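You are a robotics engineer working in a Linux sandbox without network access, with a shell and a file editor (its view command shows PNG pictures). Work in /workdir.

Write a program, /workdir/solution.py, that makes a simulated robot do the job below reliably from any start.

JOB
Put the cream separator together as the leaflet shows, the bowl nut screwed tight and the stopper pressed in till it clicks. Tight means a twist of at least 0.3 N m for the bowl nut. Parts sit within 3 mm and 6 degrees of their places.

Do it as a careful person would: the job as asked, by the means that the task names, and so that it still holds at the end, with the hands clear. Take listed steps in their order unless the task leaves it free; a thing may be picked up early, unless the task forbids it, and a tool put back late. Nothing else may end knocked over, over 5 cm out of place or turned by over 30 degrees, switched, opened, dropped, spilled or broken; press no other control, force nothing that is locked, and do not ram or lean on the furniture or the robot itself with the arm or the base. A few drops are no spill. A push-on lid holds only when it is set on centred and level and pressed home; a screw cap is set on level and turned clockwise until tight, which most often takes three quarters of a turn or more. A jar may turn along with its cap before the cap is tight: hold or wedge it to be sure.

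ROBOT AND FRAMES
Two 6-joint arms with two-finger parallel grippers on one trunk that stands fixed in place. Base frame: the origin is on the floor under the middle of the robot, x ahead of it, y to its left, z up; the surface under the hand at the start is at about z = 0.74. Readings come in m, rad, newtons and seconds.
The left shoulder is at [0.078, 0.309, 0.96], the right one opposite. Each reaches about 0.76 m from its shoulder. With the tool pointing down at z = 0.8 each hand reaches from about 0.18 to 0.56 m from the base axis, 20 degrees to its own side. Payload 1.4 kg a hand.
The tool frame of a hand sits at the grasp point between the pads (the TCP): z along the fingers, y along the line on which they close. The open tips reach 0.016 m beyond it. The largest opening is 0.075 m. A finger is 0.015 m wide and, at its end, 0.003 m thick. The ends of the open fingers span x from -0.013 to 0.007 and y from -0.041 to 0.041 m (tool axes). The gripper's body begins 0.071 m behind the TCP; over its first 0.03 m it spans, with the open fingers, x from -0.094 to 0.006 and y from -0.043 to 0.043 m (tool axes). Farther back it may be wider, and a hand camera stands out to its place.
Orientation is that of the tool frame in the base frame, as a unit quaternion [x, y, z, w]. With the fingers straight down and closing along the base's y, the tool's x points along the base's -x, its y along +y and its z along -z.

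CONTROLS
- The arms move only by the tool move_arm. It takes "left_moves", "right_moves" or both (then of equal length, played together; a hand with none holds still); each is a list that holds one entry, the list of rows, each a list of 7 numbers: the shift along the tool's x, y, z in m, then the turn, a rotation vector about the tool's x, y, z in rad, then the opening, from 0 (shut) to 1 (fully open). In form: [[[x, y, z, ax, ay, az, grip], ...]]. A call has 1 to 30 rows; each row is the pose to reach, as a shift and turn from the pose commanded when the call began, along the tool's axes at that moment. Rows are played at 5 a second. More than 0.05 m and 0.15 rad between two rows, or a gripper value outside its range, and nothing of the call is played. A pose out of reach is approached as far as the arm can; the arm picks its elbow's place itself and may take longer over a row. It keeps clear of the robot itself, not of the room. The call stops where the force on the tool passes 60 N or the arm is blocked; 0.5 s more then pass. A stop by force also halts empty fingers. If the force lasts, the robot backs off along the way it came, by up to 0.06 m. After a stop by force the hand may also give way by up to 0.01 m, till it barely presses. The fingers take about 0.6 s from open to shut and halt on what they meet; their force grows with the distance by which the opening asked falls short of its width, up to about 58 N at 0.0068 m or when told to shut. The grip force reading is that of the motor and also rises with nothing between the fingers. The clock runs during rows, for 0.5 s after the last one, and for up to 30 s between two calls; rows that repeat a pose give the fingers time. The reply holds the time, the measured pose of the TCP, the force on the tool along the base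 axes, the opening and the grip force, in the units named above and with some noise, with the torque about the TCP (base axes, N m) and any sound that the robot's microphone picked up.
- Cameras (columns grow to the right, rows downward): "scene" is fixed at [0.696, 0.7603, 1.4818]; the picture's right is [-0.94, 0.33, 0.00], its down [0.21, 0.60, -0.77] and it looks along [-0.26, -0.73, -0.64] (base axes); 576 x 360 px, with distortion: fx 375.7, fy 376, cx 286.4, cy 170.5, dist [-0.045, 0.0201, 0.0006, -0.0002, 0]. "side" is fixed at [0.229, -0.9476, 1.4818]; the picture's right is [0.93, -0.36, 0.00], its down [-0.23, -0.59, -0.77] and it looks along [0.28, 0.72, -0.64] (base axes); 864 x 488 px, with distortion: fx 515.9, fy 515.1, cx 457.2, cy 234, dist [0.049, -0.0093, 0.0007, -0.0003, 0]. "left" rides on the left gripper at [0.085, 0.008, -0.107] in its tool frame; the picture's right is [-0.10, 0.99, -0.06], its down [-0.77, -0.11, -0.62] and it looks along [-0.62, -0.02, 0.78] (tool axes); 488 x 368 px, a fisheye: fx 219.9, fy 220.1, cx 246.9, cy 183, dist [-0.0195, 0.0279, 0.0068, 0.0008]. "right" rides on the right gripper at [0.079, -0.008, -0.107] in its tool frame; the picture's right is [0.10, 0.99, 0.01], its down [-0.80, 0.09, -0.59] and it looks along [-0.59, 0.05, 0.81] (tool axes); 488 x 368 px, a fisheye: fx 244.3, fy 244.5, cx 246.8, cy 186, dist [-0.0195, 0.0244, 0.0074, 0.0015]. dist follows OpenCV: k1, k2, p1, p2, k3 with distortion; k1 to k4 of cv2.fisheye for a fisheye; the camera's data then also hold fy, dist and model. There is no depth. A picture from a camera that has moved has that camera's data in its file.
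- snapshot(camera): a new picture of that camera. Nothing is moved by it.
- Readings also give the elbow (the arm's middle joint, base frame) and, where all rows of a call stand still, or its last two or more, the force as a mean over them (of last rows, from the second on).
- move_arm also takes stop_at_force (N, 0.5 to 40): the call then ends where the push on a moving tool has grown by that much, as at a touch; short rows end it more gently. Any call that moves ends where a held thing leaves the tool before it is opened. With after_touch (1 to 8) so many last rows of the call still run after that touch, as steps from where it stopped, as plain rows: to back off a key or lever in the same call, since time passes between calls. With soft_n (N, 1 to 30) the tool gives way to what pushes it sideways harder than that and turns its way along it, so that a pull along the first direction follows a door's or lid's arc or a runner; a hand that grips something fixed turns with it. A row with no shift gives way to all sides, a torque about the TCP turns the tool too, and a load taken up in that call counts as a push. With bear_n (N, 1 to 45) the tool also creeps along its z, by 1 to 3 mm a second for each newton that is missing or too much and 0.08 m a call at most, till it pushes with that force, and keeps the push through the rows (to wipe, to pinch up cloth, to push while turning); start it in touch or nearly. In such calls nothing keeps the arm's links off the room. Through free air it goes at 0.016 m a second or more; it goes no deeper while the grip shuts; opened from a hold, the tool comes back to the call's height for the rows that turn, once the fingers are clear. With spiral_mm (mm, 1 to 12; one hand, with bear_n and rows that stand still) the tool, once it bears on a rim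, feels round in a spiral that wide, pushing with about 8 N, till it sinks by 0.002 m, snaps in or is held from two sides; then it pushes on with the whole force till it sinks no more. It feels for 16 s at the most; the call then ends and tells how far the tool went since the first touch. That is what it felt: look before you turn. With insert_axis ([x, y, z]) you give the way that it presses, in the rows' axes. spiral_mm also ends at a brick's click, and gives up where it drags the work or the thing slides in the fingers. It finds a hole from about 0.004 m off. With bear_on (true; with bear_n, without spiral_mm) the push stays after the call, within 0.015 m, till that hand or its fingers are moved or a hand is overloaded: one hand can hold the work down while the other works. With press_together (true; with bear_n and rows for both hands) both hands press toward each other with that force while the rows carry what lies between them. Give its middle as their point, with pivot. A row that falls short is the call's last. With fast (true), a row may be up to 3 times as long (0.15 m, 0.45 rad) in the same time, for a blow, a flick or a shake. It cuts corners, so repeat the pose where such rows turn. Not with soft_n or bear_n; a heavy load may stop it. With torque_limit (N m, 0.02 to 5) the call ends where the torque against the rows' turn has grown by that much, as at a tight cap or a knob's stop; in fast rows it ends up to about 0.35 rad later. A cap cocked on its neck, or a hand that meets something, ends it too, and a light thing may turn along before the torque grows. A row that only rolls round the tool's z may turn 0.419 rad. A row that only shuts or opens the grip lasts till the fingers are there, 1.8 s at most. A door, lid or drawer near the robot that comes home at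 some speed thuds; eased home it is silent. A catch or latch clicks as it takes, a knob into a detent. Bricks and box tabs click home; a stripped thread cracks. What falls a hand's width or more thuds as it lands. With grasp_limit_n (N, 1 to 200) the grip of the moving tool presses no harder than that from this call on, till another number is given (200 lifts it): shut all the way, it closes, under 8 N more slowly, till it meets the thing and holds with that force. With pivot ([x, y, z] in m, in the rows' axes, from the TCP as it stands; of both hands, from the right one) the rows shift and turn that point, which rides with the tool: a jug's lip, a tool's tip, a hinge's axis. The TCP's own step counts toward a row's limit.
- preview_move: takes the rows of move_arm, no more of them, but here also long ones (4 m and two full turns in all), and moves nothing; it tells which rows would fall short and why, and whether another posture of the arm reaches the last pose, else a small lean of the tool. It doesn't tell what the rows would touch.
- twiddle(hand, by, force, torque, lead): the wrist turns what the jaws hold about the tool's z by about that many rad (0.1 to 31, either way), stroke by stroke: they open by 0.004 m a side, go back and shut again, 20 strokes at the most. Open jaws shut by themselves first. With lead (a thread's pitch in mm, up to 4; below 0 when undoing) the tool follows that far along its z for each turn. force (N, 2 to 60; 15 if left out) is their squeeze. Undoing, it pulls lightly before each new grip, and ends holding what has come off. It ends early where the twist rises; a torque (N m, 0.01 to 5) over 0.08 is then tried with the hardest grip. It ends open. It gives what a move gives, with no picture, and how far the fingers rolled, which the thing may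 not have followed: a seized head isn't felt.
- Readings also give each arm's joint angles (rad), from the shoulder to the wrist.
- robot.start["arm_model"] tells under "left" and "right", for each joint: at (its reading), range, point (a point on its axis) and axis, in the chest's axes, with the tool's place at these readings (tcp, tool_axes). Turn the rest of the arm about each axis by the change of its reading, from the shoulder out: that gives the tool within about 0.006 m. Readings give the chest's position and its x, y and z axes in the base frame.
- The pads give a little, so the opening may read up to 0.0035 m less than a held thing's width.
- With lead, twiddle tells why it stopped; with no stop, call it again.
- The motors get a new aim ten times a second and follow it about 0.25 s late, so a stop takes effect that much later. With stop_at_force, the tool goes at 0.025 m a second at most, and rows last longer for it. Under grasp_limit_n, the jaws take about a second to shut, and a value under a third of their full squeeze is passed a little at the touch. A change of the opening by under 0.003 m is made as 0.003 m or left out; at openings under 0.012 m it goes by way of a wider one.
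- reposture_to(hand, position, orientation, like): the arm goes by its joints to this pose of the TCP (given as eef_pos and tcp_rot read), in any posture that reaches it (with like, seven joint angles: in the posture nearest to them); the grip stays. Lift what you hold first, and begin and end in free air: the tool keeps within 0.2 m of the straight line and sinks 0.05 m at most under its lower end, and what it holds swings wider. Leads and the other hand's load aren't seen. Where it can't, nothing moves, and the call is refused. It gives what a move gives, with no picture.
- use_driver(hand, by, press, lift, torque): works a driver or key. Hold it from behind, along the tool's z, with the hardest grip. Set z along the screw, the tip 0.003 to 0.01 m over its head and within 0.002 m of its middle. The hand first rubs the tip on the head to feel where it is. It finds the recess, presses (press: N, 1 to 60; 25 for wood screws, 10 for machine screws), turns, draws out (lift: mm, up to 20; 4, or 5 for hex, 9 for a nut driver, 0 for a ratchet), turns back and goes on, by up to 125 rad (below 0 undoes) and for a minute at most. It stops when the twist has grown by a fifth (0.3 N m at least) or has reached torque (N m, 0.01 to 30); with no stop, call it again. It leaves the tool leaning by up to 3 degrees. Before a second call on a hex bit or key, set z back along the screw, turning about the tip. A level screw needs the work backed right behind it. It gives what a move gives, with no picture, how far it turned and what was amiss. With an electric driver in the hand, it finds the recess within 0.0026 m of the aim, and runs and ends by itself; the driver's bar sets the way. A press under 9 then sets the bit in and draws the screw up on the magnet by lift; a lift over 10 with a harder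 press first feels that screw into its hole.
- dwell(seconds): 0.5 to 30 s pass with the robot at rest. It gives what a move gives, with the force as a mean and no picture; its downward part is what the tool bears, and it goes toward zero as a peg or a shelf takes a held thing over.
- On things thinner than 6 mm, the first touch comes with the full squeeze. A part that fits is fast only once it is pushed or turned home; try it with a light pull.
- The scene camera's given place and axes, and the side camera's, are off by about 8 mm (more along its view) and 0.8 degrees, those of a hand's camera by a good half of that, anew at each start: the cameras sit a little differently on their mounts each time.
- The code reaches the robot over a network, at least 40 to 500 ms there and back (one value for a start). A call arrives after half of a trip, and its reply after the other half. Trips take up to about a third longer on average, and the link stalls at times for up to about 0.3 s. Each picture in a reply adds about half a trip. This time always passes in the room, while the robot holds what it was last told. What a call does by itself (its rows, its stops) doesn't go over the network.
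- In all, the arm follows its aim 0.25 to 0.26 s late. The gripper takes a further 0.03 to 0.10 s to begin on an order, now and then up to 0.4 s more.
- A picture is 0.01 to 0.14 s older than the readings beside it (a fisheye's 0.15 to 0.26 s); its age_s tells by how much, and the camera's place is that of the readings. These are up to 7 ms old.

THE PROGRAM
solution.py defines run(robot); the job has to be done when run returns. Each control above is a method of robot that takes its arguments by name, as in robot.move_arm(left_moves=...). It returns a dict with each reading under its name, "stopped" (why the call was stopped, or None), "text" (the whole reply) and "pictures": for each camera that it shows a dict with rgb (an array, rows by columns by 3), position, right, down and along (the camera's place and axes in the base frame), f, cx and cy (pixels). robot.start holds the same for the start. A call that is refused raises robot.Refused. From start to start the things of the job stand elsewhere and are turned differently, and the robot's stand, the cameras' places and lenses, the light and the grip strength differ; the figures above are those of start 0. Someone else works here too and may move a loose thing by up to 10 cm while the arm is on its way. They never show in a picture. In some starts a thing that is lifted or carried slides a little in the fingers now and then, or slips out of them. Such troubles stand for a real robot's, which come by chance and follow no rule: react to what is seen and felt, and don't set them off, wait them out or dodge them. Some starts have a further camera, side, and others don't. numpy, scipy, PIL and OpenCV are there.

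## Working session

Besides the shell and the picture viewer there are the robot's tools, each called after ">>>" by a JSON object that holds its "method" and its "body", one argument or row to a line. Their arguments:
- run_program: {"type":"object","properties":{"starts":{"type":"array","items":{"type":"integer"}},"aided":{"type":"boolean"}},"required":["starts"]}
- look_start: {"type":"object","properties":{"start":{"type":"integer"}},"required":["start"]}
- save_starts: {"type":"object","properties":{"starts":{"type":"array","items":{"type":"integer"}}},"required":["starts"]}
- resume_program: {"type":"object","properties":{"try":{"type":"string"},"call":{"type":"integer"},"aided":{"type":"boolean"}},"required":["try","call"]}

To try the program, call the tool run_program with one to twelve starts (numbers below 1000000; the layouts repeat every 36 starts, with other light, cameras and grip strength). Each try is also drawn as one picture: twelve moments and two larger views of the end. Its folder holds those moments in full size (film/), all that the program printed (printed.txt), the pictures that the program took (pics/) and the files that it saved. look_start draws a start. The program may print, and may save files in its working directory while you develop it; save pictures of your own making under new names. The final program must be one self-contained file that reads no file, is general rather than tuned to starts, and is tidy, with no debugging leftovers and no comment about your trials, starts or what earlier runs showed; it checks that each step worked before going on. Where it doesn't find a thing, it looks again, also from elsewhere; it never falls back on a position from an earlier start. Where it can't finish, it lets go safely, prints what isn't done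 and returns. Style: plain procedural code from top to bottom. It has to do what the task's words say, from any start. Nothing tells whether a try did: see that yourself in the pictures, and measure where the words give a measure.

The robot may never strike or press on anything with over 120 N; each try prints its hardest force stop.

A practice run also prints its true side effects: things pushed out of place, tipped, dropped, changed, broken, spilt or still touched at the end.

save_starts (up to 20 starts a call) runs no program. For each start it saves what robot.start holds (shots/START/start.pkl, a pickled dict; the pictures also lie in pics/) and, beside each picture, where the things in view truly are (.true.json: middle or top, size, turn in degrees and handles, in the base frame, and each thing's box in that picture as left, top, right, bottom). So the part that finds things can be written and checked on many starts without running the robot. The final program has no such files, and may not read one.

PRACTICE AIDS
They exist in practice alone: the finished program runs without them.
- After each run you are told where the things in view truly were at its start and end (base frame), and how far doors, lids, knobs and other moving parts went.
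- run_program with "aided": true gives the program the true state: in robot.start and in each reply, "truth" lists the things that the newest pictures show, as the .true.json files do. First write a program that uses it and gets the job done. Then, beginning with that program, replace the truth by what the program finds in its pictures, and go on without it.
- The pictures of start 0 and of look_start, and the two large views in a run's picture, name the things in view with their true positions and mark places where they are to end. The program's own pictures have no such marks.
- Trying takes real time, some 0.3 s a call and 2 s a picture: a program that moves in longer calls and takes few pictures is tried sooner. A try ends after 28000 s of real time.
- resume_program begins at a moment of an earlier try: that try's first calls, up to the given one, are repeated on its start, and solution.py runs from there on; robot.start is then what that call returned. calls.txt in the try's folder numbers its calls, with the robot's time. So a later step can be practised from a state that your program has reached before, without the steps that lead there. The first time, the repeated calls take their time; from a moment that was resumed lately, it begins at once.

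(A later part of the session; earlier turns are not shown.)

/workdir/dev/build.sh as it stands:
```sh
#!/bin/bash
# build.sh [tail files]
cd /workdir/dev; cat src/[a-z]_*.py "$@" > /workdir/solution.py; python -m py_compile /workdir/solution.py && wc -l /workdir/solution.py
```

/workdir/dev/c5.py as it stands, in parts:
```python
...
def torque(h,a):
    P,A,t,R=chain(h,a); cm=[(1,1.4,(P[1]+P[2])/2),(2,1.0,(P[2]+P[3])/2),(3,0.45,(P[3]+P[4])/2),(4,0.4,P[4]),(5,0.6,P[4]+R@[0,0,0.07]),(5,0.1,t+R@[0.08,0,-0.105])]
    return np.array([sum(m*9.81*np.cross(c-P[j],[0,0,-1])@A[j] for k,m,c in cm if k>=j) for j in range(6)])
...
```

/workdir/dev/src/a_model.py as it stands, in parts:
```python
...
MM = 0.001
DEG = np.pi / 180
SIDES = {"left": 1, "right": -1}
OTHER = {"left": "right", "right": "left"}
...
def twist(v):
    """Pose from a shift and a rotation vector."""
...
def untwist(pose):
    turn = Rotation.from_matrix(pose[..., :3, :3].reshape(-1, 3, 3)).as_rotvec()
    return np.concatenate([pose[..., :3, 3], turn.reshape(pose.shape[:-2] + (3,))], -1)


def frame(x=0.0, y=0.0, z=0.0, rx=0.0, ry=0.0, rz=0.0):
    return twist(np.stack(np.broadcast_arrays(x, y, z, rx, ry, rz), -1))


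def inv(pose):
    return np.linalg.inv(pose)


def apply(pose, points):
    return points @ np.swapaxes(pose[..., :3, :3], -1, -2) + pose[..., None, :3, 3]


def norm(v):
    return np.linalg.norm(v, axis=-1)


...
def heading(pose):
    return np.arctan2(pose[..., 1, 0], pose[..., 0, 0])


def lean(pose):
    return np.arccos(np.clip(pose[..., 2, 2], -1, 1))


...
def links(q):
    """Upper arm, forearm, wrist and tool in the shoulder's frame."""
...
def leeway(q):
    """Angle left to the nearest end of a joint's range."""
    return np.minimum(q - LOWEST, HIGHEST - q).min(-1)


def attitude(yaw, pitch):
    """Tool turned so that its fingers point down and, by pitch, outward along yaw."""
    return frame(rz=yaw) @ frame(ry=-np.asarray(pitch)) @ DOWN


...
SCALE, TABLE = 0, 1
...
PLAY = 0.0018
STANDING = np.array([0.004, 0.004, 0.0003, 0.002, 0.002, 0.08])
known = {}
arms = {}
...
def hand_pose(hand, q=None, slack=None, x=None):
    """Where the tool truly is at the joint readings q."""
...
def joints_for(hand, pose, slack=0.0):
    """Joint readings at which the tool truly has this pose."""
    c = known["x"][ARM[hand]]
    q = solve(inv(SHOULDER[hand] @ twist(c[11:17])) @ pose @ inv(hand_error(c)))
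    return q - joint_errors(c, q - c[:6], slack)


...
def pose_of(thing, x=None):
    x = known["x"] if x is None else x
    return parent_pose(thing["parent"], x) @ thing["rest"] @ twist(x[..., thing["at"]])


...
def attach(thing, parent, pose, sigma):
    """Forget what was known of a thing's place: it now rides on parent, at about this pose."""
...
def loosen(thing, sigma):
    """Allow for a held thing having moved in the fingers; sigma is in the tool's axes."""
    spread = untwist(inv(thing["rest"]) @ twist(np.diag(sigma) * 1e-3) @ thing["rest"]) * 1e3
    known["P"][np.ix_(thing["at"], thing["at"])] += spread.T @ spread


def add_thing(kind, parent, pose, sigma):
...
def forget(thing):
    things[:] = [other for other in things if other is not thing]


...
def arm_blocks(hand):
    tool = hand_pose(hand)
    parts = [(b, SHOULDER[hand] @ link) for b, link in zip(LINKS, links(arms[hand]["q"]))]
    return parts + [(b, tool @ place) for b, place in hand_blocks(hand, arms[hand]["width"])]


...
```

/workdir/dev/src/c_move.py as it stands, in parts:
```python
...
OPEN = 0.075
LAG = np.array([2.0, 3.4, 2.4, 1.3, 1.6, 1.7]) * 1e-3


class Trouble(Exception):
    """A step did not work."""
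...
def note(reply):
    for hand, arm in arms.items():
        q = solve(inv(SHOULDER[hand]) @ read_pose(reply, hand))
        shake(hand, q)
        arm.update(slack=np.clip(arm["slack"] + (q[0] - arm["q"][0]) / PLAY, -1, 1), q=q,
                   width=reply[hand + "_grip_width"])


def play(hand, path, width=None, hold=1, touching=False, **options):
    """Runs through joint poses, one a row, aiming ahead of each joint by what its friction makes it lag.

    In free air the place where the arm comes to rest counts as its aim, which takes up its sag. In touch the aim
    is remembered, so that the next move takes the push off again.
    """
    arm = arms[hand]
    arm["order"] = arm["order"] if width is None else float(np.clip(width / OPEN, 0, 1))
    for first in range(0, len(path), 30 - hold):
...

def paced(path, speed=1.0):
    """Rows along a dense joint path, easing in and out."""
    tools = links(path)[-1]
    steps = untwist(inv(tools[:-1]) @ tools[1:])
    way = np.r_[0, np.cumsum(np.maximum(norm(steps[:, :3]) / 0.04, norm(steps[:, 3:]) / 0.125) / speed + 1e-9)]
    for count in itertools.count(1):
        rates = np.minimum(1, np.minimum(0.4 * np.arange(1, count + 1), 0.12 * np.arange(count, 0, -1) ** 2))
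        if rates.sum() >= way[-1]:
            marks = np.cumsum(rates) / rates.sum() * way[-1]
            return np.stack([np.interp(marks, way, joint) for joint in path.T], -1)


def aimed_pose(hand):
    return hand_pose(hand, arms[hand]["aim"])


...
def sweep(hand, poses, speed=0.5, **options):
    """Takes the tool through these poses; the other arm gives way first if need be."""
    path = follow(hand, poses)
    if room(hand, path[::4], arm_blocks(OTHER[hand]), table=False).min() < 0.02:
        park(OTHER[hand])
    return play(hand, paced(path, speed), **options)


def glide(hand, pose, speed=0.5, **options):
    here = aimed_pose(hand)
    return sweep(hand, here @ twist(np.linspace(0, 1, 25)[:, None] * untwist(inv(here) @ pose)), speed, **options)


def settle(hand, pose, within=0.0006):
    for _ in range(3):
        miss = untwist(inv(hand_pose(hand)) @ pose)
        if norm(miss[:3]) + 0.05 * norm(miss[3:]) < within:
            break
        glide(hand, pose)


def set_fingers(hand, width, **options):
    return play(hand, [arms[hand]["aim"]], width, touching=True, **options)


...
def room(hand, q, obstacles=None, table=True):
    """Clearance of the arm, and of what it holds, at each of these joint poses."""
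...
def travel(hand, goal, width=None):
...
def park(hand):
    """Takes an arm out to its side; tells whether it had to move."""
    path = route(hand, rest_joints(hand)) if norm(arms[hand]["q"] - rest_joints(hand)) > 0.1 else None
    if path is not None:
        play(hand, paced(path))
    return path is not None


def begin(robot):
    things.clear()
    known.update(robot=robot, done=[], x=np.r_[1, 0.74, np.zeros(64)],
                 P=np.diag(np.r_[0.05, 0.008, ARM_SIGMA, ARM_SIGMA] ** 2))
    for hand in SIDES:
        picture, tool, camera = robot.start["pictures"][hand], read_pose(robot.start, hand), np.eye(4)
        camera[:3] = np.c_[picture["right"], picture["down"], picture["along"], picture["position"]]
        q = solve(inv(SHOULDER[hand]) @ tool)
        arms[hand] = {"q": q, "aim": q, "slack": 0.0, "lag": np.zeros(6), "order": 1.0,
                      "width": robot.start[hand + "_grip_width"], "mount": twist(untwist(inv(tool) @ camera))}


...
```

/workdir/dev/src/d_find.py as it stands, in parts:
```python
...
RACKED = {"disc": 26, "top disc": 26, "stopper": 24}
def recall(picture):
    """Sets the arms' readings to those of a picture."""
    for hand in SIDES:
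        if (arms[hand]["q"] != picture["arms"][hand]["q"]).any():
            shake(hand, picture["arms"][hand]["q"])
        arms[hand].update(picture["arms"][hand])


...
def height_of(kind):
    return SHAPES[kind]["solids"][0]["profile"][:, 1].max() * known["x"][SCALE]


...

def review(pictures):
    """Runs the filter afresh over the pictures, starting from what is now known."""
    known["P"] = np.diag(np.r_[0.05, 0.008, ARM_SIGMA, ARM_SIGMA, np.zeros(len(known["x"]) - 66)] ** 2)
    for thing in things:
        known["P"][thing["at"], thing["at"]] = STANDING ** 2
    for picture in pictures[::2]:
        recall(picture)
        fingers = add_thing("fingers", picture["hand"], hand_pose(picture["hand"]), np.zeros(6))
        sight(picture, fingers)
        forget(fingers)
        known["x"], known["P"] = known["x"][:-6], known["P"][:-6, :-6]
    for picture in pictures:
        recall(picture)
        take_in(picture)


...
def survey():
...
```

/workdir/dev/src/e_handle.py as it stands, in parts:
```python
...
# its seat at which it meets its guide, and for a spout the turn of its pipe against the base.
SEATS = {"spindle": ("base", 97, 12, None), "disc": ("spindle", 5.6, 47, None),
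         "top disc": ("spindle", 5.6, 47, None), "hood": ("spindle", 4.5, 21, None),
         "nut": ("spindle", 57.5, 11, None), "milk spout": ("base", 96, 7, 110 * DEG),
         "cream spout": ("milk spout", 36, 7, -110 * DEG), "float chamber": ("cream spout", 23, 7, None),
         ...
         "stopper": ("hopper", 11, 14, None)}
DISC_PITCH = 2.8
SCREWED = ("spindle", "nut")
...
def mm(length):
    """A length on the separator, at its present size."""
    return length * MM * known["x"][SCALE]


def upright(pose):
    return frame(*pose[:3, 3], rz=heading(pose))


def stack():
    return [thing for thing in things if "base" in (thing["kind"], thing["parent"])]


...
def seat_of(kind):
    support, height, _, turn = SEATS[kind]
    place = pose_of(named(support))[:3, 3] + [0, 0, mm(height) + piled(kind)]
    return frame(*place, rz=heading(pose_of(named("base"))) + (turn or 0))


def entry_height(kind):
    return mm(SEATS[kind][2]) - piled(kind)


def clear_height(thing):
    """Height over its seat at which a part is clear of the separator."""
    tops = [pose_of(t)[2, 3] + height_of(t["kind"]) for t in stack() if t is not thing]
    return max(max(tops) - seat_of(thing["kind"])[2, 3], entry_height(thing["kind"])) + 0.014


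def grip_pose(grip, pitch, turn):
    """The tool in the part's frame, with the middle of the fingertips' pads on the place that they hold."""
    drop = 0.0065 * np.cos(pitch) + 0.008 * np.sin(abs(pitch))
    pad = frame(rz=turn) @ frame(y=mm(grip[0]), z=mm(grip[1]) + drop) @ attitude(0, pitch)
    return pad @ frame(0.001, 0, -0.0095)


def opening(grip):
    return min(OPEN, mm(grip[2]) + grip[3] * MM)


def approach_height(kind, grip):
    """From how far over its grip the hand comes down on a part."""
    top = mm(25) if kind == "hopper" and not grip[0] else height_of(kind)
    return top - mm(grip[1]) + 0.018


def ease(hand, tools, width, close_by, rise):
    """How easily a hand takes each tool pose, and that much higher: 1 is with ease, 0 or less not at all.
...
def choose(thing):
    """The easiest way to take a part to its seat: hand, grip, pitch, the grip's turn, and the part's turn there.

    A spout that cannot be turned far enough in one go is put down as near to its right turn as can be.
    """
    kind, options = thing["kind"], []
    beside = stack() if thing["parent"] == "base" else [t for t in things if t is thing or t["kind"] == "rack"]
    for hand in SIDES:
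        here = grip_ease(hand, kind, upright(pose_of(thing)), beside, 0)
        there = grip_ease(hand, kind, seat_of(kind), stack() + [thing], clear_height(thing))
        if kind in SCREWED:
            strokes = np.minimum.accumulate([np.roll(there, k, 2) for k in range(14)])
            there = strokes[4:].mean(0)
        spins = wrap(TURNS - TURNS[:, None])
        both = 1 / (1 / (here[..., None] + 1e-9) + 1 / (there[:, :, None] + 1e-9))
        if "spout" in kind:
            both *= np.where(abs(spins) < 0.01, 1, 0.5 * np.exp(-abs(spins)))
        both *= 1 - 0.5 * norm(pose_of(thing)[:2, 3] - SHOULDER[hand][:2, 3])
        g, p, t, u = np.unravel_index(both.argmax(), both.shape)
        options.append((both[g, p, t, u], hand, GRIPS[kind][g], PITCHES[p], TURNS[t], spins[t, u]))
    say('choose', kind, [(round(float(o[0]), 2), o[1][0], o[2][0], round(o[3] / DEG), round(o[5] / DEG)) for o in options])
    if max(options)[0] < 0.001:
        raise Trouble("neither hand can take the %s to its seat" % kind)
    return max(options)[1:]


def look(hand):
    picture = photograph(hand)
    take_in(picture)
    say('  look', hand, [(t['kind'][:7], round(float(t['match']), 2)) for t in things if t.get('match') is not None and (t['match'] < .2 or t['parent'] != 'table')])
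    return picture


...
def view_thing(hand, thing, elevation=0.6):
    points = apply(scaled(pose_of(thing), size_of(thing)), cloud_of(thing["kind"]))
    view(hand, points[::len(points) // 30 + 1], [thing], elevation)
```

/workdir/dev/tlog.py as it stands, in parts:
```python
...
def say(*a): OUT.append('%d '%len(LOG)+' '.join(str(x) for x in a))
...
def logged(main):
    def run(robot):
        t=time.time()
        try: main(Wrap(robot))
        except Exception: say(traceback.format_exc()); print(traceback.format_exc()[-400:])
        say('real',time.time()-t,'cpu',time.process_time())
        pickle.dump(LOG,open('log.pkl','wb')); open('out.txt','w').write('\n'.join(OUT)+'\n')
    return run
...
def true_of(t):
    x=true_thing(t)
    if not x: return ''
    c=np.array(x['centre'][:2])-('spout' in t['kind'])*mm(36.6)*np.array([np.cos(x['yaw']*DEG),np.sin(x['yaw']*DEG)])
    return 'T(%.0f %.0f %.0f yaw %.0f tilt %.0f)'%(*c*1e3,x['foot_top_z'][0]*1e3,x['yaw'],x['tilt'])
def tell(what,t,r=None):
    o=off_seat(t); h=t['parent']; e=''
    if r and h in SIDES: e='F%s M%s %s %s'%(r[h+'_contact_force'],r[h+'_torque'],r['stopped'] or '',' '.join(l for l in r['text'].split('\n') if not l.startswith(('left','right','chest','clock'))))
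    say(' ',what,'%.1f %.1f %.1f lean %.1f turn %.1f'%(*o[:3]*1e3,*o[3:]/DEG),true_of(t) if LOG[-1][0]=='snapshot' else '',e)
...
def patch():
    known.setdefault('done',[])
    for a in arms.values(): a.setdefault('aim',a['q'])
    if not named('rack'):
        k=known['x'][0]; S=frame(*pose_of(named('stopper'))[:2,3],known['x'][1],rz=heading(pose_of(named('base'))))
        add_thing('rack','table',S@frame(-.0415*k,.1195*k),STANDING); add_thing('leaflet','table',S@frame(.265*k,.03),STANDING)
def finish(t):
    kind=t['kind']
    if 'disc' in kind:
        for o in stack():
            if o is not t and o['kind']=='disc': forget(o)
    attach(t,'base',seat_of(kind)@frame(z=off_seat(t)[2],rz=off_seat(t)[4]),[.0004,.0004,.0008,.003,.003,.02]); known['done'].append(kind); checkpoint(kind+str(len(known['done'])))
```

```bash
cd /workdir/dev; python - <<'E'
f='src/c_move.py'; s=open(f).read()
s=s.replace('''LAG = np.array([2.0, 3.4, 2.4, 1.3, 1.6, 1.7]) * 1e-3
''','''LAG = np.array([2.0, 4.0, 2.4, 1.3, 1.6, 1.5]) * 1e-3
STIFFNESS = np.array([80, 80, 80, 10, 10, 10])
''')
a=s.index('def play('); b=s.index('def paced(')
s=s[:a]+'''def give(q):
    """How far the joints' aims must lie ahead for the fingertips to press straight down with one newton."""
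    tips = links(q[..., None, :] + 1e-6 * np.eye(7, 6))[-1] @ [0, 0, 0.012, 1]
    return (tips[..., 6:, 2] - tips[..., :6, 2]) / 1e-6 / STIFFNESS


def play(hand, path, width=None, force=0.0, touching=False, **options):
    """Runs through joint poses, one a row, aiming ahead of each joint by what its friction makes it lag.

    The downward push changes to force on the way. In free air the place where the arm comes to rest counts as
    its aim, which takes up its sag; in touch the aim is remembered, so that the next move takes the strain off.
    """
    arm = arms[hand]
    arm["order"] = arm["order"] if width is None else float(np.clip(width / OPEN, 0, 1))
    for first in range(0, len(path), 29):
        aims = np.vstack([arm["aim"], *path[first:first + 29]])
        lags, run_up, slack = [arm["lag"]], np.zeros(6), arm["slack"]
        for step in np.diff(aims, axis=0):
            run_up = np.clip(run_up + step, -0.0008, 0.0008)
            lags.append(np.where(abs(run_up) > 0.0007, LAG * np.sign(run_up), lags[-1]))
            slack = np.clip(slack + step[0] / PLAY, -1, 1)
        tools = links(aims + lags + give(aims) * np.linspace(arm["force"], force, len(aims))[:, None])[-1]
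        rows = [[*map(float, row), arm["order"]] for row in untwist(inv(tools[0]) @ tools[1:]).round(6)]
        reply = known["robot"].move_arm(**{hand + "_moves": [rows + rows[-1:]]}, **options)
        note(reply)
        if reply["stopped"]:
            arm.update(aim=arm["q"], lag=np.zeros(6), force=0.0)
            if options:
                break
            raise Trouble("the %s arm was stopped: %s" % (hand, reply["stopped"]))
        arm.update(aim=aims[-1] if touching or force else arm["q"], lag=lags[-1], force=force)
        if np.ptp(aims[:, 0]) > 0.03:
            arm["slack"] = slack
    return reply


'''+s[b:]
s=s.replace('"aim": q, "slack": 0.0,','"aim": q, "force": 0.0, "slack": 0.0,')
a=s.index('def settle('); b=s.index('def set_fingers(')
s=s[:a]+'''def settle(hand, pose, within):
    for share in (1.0, 0.7, 0.6, 0.6):
        here = hand_pose(hand)
        miss = untwist(inv(here) @ pose)
        if norm((pose[:3, 3] - here[:3, 3]) * [1, 1, 0.8]) < within and norm(miss[3:]) < 0.01 + 5 * within:
            break
        glide(hand, here @ twist(share * miss), 0.1)


'''+s[b:]
open(f,'w').write(s)
f='src/e_handle.py'; s=open(f).read()
s=s.replace('("base", 97, 12, None), "disc": ("spindle", 5.6, 47, None)','("base", 98.5, 9, None), "disc": ("spindle", 6.4, 46, None)').replace('DISC_PITCH = 2.8','DISC_PITCH = 3.0').replace('("spindle", 4.5, 21, None)','("spindle", 5, 21, None)').replace('("spindle", 57.5, 11, None)','("spindle", 58, 10, None)')
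s=s.replace('both *= 1 - 0.5 * norm(','both *= 1 - 0.9 * norm(')
open(f,'w').write(s)
f='src/d_find.py'; s=open(f).read()
s=s.replace('''    review(pictures)
    return pictures''','''    review(pictures)
    patch()
    return pictures''')
s=s.replace('''        arms[hand].update(picture["arms"][hand])''','''        arms[hand].update(picture["arms"][hand])''')
open(f,'w').write(s)
E
cat > src/f_fit.py <<'E'


# ---------------------------------------------------------------- picking and placing

IN_HAND = np.array([0.0015, 0.0005, 0.0015, 0.025, 0.05, 0.025])
JUST_PUT = np.array([0.0015, 0.0015, 0.003, 0.03, 0.03, 0.03])
SEATED = np.array([0.0004, 0.0004, 0.0008, 0.003, 0.003, 0.02])


def go(hand, pose, width=None):
    goal = joints_for(hand, pose)
    if leeway(goal) < -0.012:
        raise Trouble("a pose is out of reach")
    if room(hand, goal[None], arm_blocks(OTHER[hand]), table=False)[0] < 0.03:
        park(OTHER[hand])
    travel(hand, goal, width)


def close_on(thing, hand, grip):
    """Shuts the fingers and checks by their width that they have the part."""
    set_fingers(hand, 0)
    say(' shut', arms[hand]["width"], mm(grip[2]))
    if not max(mm(grip[2]) - 0.0045, 0.0003) < arms[hand]["width"] < mm(grip[2]) + 0.001:
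        set_fingers(hand, opening(grip))
        raise Trouble("the fingers missed the %s" % thing["kind"])


def take_hold(thing, hand, grip, pitch, turn):
    kind, hold = thing["kind"], grip_pose(grip, pitch, turn)
    rise = frame(z=approach_height(kind, grip))
    go(hand, rise @ upright(pose_of(thing)) @ hold, opening(grip))
    look(hand)
    say('pick', kind, hand, thing["match"], untwist(inv(rise @ upright(pose_of(thing)) @ hold) @ hand_pose(hand)) * 1e3)
    if (thing["match"] or 0) < 0.22:
        forget(thing)
        raise Trouble("the %s is not where it was" % kind)
    settle(hand, rise @ upright(pose_of(thing)) @ hold, 0.2 * grip[3] * MM)
    glide(hand, upright(pose_of(thing)) @ hold, 0.2)
    look(hand)
    say(' down', thing["match"], untwist(inv(upright(pose_of(thing)) @ hold) @ hand_pose(hand)) * 1e3)
    settle(hand, upright(pose_of(thing)) @ hold, 0.0018)
    say(' settled', untwist(inv(upright(pose_of(thing)) @ hold) @ hand_pose(hand)) * 1e3)
    close_on(thing, hand, grip)
    if kind in RACKED and thing["parent"] == "table":
        add_thing("peg", "table", frame(*pose_of(thing)[:2, 3], known["x"][TABLE]), STANDING)
    tool = hand_pose(hand)
    aside = (inv(tool) @ pose_of(thing) @ hold)[1, 3]
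    attach(thing, hand, tool @ frame(y=-aside) @ inv(tool) @ pose_of(thing), np.zeros(6))
    loosen(thing, IN_HAND)
    thing.update(grip=grip, hold=hold)


def lift(thing, height):
    hand = thing["parent"]
    glide(hand, frame(z=height) @ hand_pose(hand), 0.25)
    look(hand)
    say(' lifted', thing["match"], known["x"][thing["at"]] * 1e3, arms[hand]["width"], true_of(thing))


def over_seat(thing, height):
    """The tool's pose that has the held thing at this height over its seat."""
    place = seat_of(thing["kind"]) @ frame(z=height, rz=thing["spin"])
    return place @ inv(pose_of(thing)) @ hand_pose(thing["parent"])


def off_seat(thing):
    """A thing's shift from its seat, its lean and its turn."""
    pose = inv(seat_of(thing["kind"])) @ pose_of(thing)
    return np.r_[pose[:3, 3], lean(pose), heading(pose)]


def line_up(thing):
    """Brings a held part to just over its guide, checked by both hands' cameras."""
    hand, entry = thing["parent"], entry_height(thing["kind"])
    go(hand, over_seat(thing, clear_height(thing)))
    loosen(thing, IN_HAND)
    look(hand)
    tell('above', thing)
    settle(hand, over_seat(thing, clear_height(thing)), 0.004)
    glide(hand, over_seat(thing, entry + 0.008), 0.3)
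    view_thing(OTHER[hand], thing)
    look(OTHER[hand])
    tell('other', thing)
    settle(hand, over_seat(thing, entry + 0.003), 0.001)
    tell('entry', thing)


def lower(thing, height):
    """Lets a part down its guide to this height over its seat, feeling round if it catches on the way."""
    hand = thing["parent"]
    r = glide(hand, over_seat(thing, height - 0.004), 0.12, touching=True)
    tell('lowered', thing, r)
    for radius in (0.002, 0.004, 0.006, 0.009):
        if off_seat(thing)[2] > height + 0.0025:
            angle = np.linspace(0, 3 * np.pi, 49)
            reach = radius * np.minimum(1, np.minimum(angle, angle[::-1]) / 1.5)
            glide(hand, over_seat(thing, max(off_seat(thing)[2] - 0.004, height)), force=2.0)
            sweep(hand, frame(reach * np.cos(angle), reach * np.sin(angle)) @ aimed_pose(hand), 0.07, force=2.0)
            r = glide(hand, over_seat(thing, height - 0.004), 0.12, touching=True)
            tell('wiggled', thing, r)
    if off_seat(thing)[2] > height + 0.004:
        raise Trouble("the %s does not go down" % thing["kind"])


def let_go(thing):
    hand, kind, grip = thing["parent"], thing["kind"], thing["grip"]
    glide(hand, hand_pose(hand), touching=True)
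    pose = seat_of(kind) @ frame(z=off_seat(thing)[2] * (kind != "disc"), rz=off_seat(thing)[4])
    set_fingers(hand, opening(grip))
    attach(thing, "base", pose, JUST_PUT)
    glide(hand, frame(z=approach_height(kind, grip)) @ hand_pose(hand), 0.25)
    look(hand)
    look(OTHER[hand])
    tell('released', thing)


# ---------------------------------------------------------------- turning and pressing

def about(thing, angle):
    """A turn about the upright through a thing."""
    foot = frame(*pose_of(thing)[:3, 3])
    return foot @ frame(rz=angle) @ inv(foot)


def free_turn(hand, thing, way):
    """How far the hand can turn about a thing on the separator: anticlockwise if way is 1, clockwise if -1."""
    angles = way * np.arange(0, 181, 2.5) * DEG
    easy = ease(hand, about(thing, angles) @ hand_pose(hand), 0.05, stack(), 0.004)
    return angles[np.r_[easy[1:] > min(easy[0], 0.1), False].argmin()]


def grip_anew(thing):
    """Opens the fingers round a part that stands on the separator, turns back and grips it again."""
    hand, height = thing["parent"], off_seat(thing)[2]
    set_fingers(hand, opening(thing["grip"]))
    attach(thing, "base", seat_of(thing["kind"]) @ frame(z=height, rz=off_seat(thing)[4]), SEATED * 2)
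    back = free_turn(hand, thing, 1)
    sweep(hand, about(thing, np.linspace(0, back, 33)) @ aimed_pose(hand), 1.1)
    thing["rest"] = thing["rest"] @ frame(rz=back)
    look(hand)
    settle(hand, upright(pose_of(thing)) @ thing["hold"], 0.0015)
    tell('anew', thing)
    close_on(thing, hand, thing["grip"])
    attach(thing, hand, pose_of(thing), np.zeros(6))
    loosen(thing, IN_HAND / 3)
    thing["spin"] = off_seat(thing)[4]


def stroke(thing, angle, speed, torque):
    """Turns a held part on its seat under a light push; tells whether the twist reached this torque."""
    hand = thing["parent"]
    if not arms[hand]["force"]:
        glide(hand, over_seat(thing, off_seat(thing)[2] - 0.001), force=2.5)
    poses = about(thing, np.linspace(0, angle, 33)) @ aimed_pose(hand)
    reply = sweep(hand, poses, speed, force=2.5, torque_limit=torque)
    thing["spin"] = off_seat(thing)[4]
    tell('stroke %.0f' % (angle / DEG), thing, reply)
    return bool(reply["stopped"])


def turn_onto_shaft(spindle):
    """Turns the spindle until its socket drops onto the motor's square shaft."""
    lower(spindle, entry_height("spindle"))
    for _ in range(16):
        if off_seat(spindle)[2] < 0.0045:
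            break
        angle = free_turn(spindle["parent"], spindle, -1)
        if angle > -5 * DEG:
            grip_anew(spindle)
        else:
            stroke(spindle, max(angle, -12 * DEG), 0.3, 0.25)
    lower(spindle, 0)


def screw_tight(nut):
    lower(nut, entry_height("nut"))
    for _ in range(70):
        near_home = off_seat(nut)[2] < 0.003
        if stroke(nut, free_turn(nut["parent"], nut, -1), 0.5 if near_home else 1.1, 0.5):
            for j in range(8):
                h = nut['parent']
                tell('more', nut, sweep(h, about(nut, np.linspace(0, -.03, 5)) @ aimed_pose(h), .2, touching=True, grasp_limit_n=200))
            return
        grip_anew(nut)
    raise Trouble("the nut does not get tight")


def press_home(stopper):
    """Presses the stopper's knob straight down with shut fingertips, harder and harder, until it clicks."""
    pitches, turns = np.arange(10, 86, 5)[:, None] * DEG, np.arange(-60, 61, 5) * DEG
    tips = frame(z=height_of("stopper")) @ attitude(turns, pitches) @ frame(-0.006, 0, -0.0155)
    options = []
    for hand in SIDES:
        tools = frame(*pose_of(stopper)[:3, 3]) @ tips
        q = joints_for(hand, tools)
        merit = np.minimum(ease(hand, tools, 0, stack(), 0.02), leeway(q + 48 * give(q)) / 0.2)
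        merit -= 0.3 * pitches + abs(q[..., 4])
        options.append((merit.max(), hand, tips[np.unravel_index(merit.argmax(), merit.shape)]))
    _, hand, tip = max(options, key=lambda option: option[0])
    say('press', [(o[0], o[1], np.pi - lean(o[2])) for o in options])
    go(hand, frame(*pose_of(stopper)[:3, 3] + [0, 0, 0.02]) @ tip, 0)
    view_thing(OTHER[hand], stopper)
    look(OTHER[hand])
    look(hand)
    top = frame(*apply(pose_of(stopper), np.array([[0, 0, height_of("stopper")]]))[0] - [0, 0, height_of("stopper")])
    settle(hand, frame(z=0.006) @ top @ tip, 0.0012)
    glide(hand, frame(z=-0.002) @ top @ tip, 0.1, touching=True)
    arms[hand]["aim"] = arms[hand]["q"]
    for force in range(4, 49, 4):
        reply = play(hand, [arms[hand]["aim"]] * 3, force=force)
        say('press', force, (hand_pose(hand) @ inv(tip) - top)[:3, 3] * 1e3, reply[hand + '_contact_force'], reply[hand + '_torque'], [l for l in reply['text'].split('\n') if not l.startswith(('left', 'right', 'chest', 'clock'))])
        if "click" in reply["text"]:
            break
    play(hand, [arms[hand]["aim"]] * (3 + force // 3), touching=True)
    glide(hand, frame(z=0.02) @ top @ tip, 0.25)
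    attach(stopper, "base", seat_of("stopper"), JUST_PUT)
    look(hand)
    look(OTHER[hand])
    tell('pressed', stopper)


# ---------------------------------------------------------------- the job

ORDER = ["spindle"] + ["disc"] * 6 + ["top disc", "hood", "nut", "milk spout", "cream spout", "float chamber",
                                      "float", "hopper", "stopper"]


def fit(thing):
    kind = thing["kind"]
    if thing["parent"] not in SIDES:
        hand, grip, pitch, turn, thing["spin"] = choose(thing)
        height = clear_height(thing) if thing["parent"] == "base" else 0.035
        take_hold(thing, hand, grip, pitch, turn)
        lift(thing, height)
    line_up(thing)
    if kind == "spindle":
        turn_onto_shaft(thing)
    elif kind == "nut":
        screw_tight(thing)
    else:
        lower(thing, {"disc": 0.014, "stopper": 0.007}.get(kind, 0))
    let_go(thing)
    if kind == "stopper":
        press_home(thing)
E
cat > x11.py <<'E'
def main(robot):
    begin(robot); survey()
    for kind in (['spindle','hood','nut'] if abs(known['x'][0]-1.05)<.02 else [])+ORDER[10:]:
        t=max([t for t in things if t['kind']==kind and t['parent']=='table'],key=lambda t:pose_of(t)[0,3])
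        fit(t)
        if 'spout' in kind and abs(off_seat(t)[4])>.05: fit(t)
        finish(t)
run=logged(main)
E
./build.sh tlog.py x11.py
```

```text
1497 /workdir/solution.py
```

>>> {"method": "run_program", "body": {
  "starts": [3,4,0],
  "aided": true
}}

```text
start 3: the program ran to its end; ended at 672 s after 360 calls; force stops 0; side effects: sep tank is still touched; picture: runs/016_start3/film.png
truly, at the start (base frame, m): bowl spindle middle [0.357, -0.136, 0.783], turned 57.0 degrees; cone disc middle [0.302, 0.41, 0.784], turned -96.0 degrees; cone disc middle [0.293, 0.327, 0.784], turned -96.0 degrees; cone disc middle [0.285, 0.244, 0.784], turned -96.0 degrees; cone disc middle [0.276, 0.16, 0.784], turned -96.0 degrees; cone disc middle [0.39, 0.401, 0.784], turned -96.0 degrees; cone disc middle [0.381, 0.318, 0.784], turned -96.0 degrees; brass top disc middle [0.372, 0.234, 0.79], turned -96.0 degrees; bowl hood middle [0.385, -0.218, 0.775], turned 140.0 degrees; white milk spout middle [0.237, -0.363, 0.773], turned -70.0 degrees; yellow cream spout middle [0.559, 0.357, 0.763], turned 38.0 degrees; float chamber middle [0.537, 0.12, 0.772], turned 63.0 degrees; blue float middle [0.554, 0.004, 0.76], turned -130.0 degrees; milk hopper middle [0.563, -0.259, 0.79], turned -175.0 degrees; bowl nut middle [0.234, -0.158, 0.754], turned 88.0 degrees; black stopper middle [0.363, 0.151, 0.816], turned -96.0 degrees
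truly, at the end (base frame, m): bowl spindle middle [0.423, -0.005, 0.886], turned 79.0 degrees; cone disc middle [0.302, 0.41, 0.784], turned -96.0 degrees; cone disc middle [0.293, 0.327, 0.784], turned -96.0 degrees; cone disc middle [0.285, 0.244, 0.784], turned -96.0 degrees; cone disc middle [0.276, 0.16, 0.784], turned -96.0 degrees; cone disc middle [0.39, 0.401, 0.784], turned -96.0 degrees; cone disc middle [0.381, 0.318, 0.784], turned -96.0 degrees; brass top disc middle [0.372, 0.234, 0.79], turned -96.0 degrees; bowl hood middle [0.423, -0.005, 0.883], turned 156.0 degrees; white milk spout middle [0.406, 0.029, 0.877], turned 114.0 degrees; yellow cream spout middle [0.403, -0.041, 0.904], turned -116.0 degrees; float chamber middle [0.418, -0.008, 0.938], turned 44.0 degrees; blue float middle [0.415, -0.009, 0.947], turned -106.0 degrees; milk hopper middle [0.415, -0.007, 0.999], turned -140.0 degrees; black stopper middle [0.413, -0.009, 1.01], turned -79.0 degrees; leaflet middle [0.752, 0.128, 0.879], turned -98.0 degrees
^^^^^^
  File "solution.py", line 1398, in press_home
    reply = play(hand, [arms[hand]["aim"]] * 3, force=force)
  File "solution.py", line 602, in play
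    raise Trouble("the %s arm was stopped: %s" % (hand, reply["stopped"]))
<run_path>.Trouble: the right arm was stopped: stopped in row 4 (right hand): the arm was blocked (hand on something outside); the commanded pose is now the measured one

start 4: the program ran to its end; ended at 174 s after 85 calls; force stops 0; side effects: none; picture: runs/016_start4/film.png
truly, at the start (base frame, m): bowl spindle middle [0.335, -0.114, 0.776], turned 152.0 degrees; cone disc middle [0.357, 0.402, 0.777], turned -92.0 degrees; cone disc middle [0.355, 0.325, 0.777], turned -92.0 degrees; cone disc middle [0.353, 0.248, 0.777], turned -92.0 degrees; cone disc middle [0.35, 0.171, 0.777], turned -92.0 degrees; cone disc middle [0.438, 0.4, 0.777], turned -92.0 degrees; cone disc middle [0.436, 0.323, 0.777], turned -92.0 degrees; brass top disc middle [0.433, 0.246, 0.783], turned -92.0 degrees; bowl hood middle [0.615, -0.039, 0.769], turned -93.0 degrees; white milk spout middle [0.397, -0.428, 0.767], turned -111.0 degrees; yellow cream spout middle [0.57, 0.374, 0.758], turned -50.0 degrees; float chamber middle [0.611, 0.149, 0.766], turned -23.0 degrees; blue float middle [0.33, -0.039, 0.755], turned 115.0 degrees; milk hopper middle [0.666, -0.26, 0.782], turned 126.0 degrees; bowl nut middle [0.326, 0.081, 0.749], turned -17.0 degrees; black stopper middle [0.431, 0.169, 0.806], turned -92.0 degrees
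truly, at the end (base frame, m): bowl spindle middle [0.335, -0.114, 0.776], turned 152.0 degrees; cone disc middle [0.357, 0.402, 0.777], turned -92.0 degrees; cone disc middle [0.355, 0.325, 0.777], turned -92.0 degrees; cone disc middle [0.353, 0.248, 0.777], turned -92.0 degrees; cone disc middle [0.35, 0.171, 0.777], turned -92.0 degrees; cone disc middle [0.438, 0.4, 0.777], turned -92.0 degrees; cone disc middle [0.436, 0.323, 0.777], turned -92.0 degrees; brass top disc middle [0.433, 0.246, 0.783], turned -92.0 degrees; bowl hood middle [0.615, -0.039, 0.769], turned -93.0 degrees; white milk spout middle [0.496, 0.042, 0.861], turned 108.0 degrees; yellow cream spout middle [0.493, -0.024, 0.887], turned -110.0 degrees; float chamber middle [0.611, 0.149, 0.766], turned -23.0 degrees; blue float middle [0.33, -0.039, 0.755], turned 115.0 degrees; milk hopper middle [0.666, -0.26, 0.782], turned 126.0 degrees; bowl nut middle [0.326, 0.081, 0.749], turned -17.0 degrees; black stopper middle [0.431, 0.169, 0.806], turned -92.0 degrees
 main(Wrap(robot))
         ~~~~^^^^^^^^^^^^^
  File "solution.py", line 1494, in main
    fit(t)
    ~~~^^^
  File "solution.py", line 1421, in fit
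    take_hold(thing, hand, grip, pitch, turn)
    ~~~~~~~~~^^^^^^^^^^^^^^^^^^^^^^^^^^^^^^^^
  File "solution.py", line 1224, in take_hold
    raise Trouble("the %s is not where it was" % kind)
<run_path>.Trouble: the float chamber is not where it was

start 0: the program ran to its end; ended at 346 s after 173 calls; force stops 0; side effects: the hand isn't clear of sep nut; picture: runs/016_start0/film.png
truly, at the start (base frame, m): bowl spindle middle [0.589, -0.185, 0.776], turned 28.0 degrees; cone disc middle [0.422, 0.363, 0.776], turned -93.0 degrees; cone disc middle [0.418, 0.28, 0.776], turned -93.0 degrees; cone disc middle [0.413, 0.197, 0.776], turned -93.0 degrees; cone disc middle [0.409, 0.113, 0.776], turned -93.0 degrees; cone disc middle [0.509, 0.358, 0.776], turned -93.0 degrees; cone disc middle [0.505, 0.275, 0.776], turned -93.0 degrees; brass top disc middle [0.5, 0.192, 0.783], turned -93.0 degrees; bowl hood middle [0.387, -0.158, 0.768], turned 151.0 degrees; white milk spout middle [0.383, -0.506, 0.765], turned -102.0 degrees; yellow cream spout middle [0.676, 0.283, 0.756], turned 155.0 degrees; float chamber middle [0.656, 0.104, 0.764], turned -96.0 degrees; blue float middle [0.38, -0.253, 0.753], turned 158.0 degrees; milk hopper middle [0.622, -0.436, 0.782], turned 134.0 degrees; bowl nut middle [0.357, -0.359, 0.747], turned 138.0 degrees; black stopper middle [0.496, 0.109, 0.808], turned -93.0 degrees
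truly, at the end (base frame, m): bowl spindle middle [0.564, -0.045, 0.877], turned 79.0 degrees; cone disc middle [0.422, 0.363, 0.776], turned -93.0 degrees; cone disc middle [0.418, 0.28, 0.776], turned -93.0 degrees; cone disc middle [0.413, 0.197, 0.776], turned -93.0 degrees; cone disc middle [0.409, 0.113, 0.776], turned -93.0 degrees; cone disc middle [0.509, 0.358, 0.776], turned -93.0 degrees; cone disc middle [0.505, 0.275, 0.776], turned -93.0 degrees; brass top disc middle [0.5, 0.192, 0.783], turned -93.0 degrees; bowl hood middle [0.564, -0.046, 0.875], turned -173.0 degrees; white milk spout middle [0.383, -0.506, 0.765], turned -102.0 degrees; yellow cream spout middle [0.676, 0.283, 0.756], turned 155.0 degrees; float chamber middle [0.656, 0.104, 0.764], turned -96.0 degrees; blue float middle [0.38, -0.253, 0.753], turned 158.0 degrees; milk hopper middle [0.622, -0.436, 0.782], turned 134.0 degrees; bowl nut middle [0.564, -0.045, 0.91], turned 165.0 degrees; black stopper middle [0.496, 0.109, 0.808], turned -93.0 degrees
~~~^^^^^^^^^^^^^^^^^^^^^^^^^^^^^^^^^^^^^^^
  File "solution.py", line 647, in glide
    return sweep(hand, here @ twist(np.linspace(0, 1, 25)[:, None] * untwist(inv(here) @ pose)), speed, **options)
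  File "solution.py", line 639, in sweep
    path = follow(hand, poses)
  File "solution.py", line 630, in follow
    raise Trouble("a pose is out of reach")
<run_path>.Trouble: a pose is out of reach
```

```bash
cd /workdir; for s in 3 4 0; do tail -4 runs/016_start$s/out.txt | cut -c1-200; done; grep -v ' look ' runs/016_start4/out.txt | tr -s ' ' | cut -c1-200 | tail -n +14
```

```text
    raise Trouble("the %s arm was stopped: %s" % (hand, reply["stopped"]))
<run_path>.Trouble: the right arm was stopped: stopped in row 4 (right hand): the arm was blocked (hand on something outside); the commanded pose is now the measured one

361 real 743.3638164997101 cpu 60.713452707
    raise Trouble("the %s is not where it was" % kind)
<run_path>.Trouble: the float chamber is not where it was

86 real 174.061785697937 cpu 36.570050547
    raise Trouble("a pose is out of reach")
<run_path>.Trouble: a pose is out of reach

174 real 356.40453577041626 cpu 43.869799633
35 choose milk spout [(0.0, 'l', -53.4, 20, 0), (0.1, 'r', 53.4, 30, 0)]
37 pick milk spout right 0.5850650413818714 [-2. 1.1 0.8 3. -0.7 1.2]
40 down 0.6178814322871365 [ 0.2 -1.7 -1.2 -0.2 -0.2 -0.6]
42 settled [-0.4 1. 1.2 -1.4 1.2 -0.3]
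43 shut 0.0027 0.0030757707235544835
45 lifted 0.5255605218405692 [ -0.7 -0.1 0.6 -8.1 -1.1 -15.7] 0.0027 T(408 -393 775 yaw -112 tilt 1)
48 above -1.7 -1.0 21.6 lean 0.1 turn -0.5 T(506 6 857 yaw 107 tilt 0) 
51 other 0.8 -0.1 13.5 lean 0.1 turn -0.3 T(506 9 849 yaw 108 tilt 0) 
54 entry -0.8 -0.2 9.5 lean 0.2 turn -0.0 
55 lowered 0.5 -1.0 2.2 lean 0.5 turn -0.0 F[3.4, 0.9, 2.4] M[-0.07, 0.08, -0.01] 
60 released 0.5 -1.3 1.9 lean 0.3 turn -0.4 T(507 8 838 yaw 108 tilt 0) 
60 CHECKPOINT milk spout1 call 59
60 choose cream spout [(0.17, 'l', -53.4, 20, 0), (0.0, 'r', 53.4, 25, 0)]
62 pick cream spout left 0.3632873327368896 [ -2. -0.7 -5.2 6.6 -18. 7.3]
65 down 0.0 [ 0. 0.1 -1.9 -2.9 2.6 -2.6]
65 settled [ 0. 0.1 -1.9 -2.9 2.6 -2.6]
66 shut 0.0023 0.0030933615531875272
68 lifted 0.5249129206211455 [ -1.2 -1.7 -4.5 -17.2 6.9 14.8] 0.0023 T(541 400 768 yaw -47 tilt 1)
71 above 0.4 2.6 26.9 lean 1.0 turn -0.5 T(508 6 898 yaw -110 tilt 1) 
74 other -0.9 -0.3 15.2 lean 0.5 turn 0.2 T(506 9 886 yaw -110 tilt 1) 
78 entry -0.0 0.4 12.1 lean 0.2 turn -0.0 
79 lowered -0.7 -0.7 0.9 lean 0.3 turn 0.4 F[2.3, -0.8, 1.1] M[0.12, 0.07, -0.01] 
84 released -0.9 -2.0 0.5 lean 0.8 turn 1.7 T(505 9 872 yaw -110 tilt 0) 
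84 CHECKPOINT cream spout2 call 83
84 choose float chamber [(0.15, 'l', 53.4, 25, 0), (0.0, 'r', -53.4, 30, 22)]
86 pick float chamber left 0.0 [-2.8 -3.7 -3. 7.2 -4.5 4.6]
86 Traceback (most recent call last):
 File "solution.py", line 1450, in run
 try: main(Wrap(robot))
 ~~~~^^^^^^^^^^^^^
 File "solution.py", line 1494, in main
 fit(t)
 ~~~^^^
 File "solution.py", line 1421, in fit
 take_hold(thing, hand, grip, pitch, turn)
 ~~~~~~~~~^^^^^^^^^^^^^^^^^^^^^^^^^^^^^^^^
 File "solution.py", line 1224, in take_hold
 raise Trouble("the %s is not where it was" % kind)
<run_path>.Trouble: the float chamber is not where it was

86 real 174.061785697937 cpu 36.570050547
```

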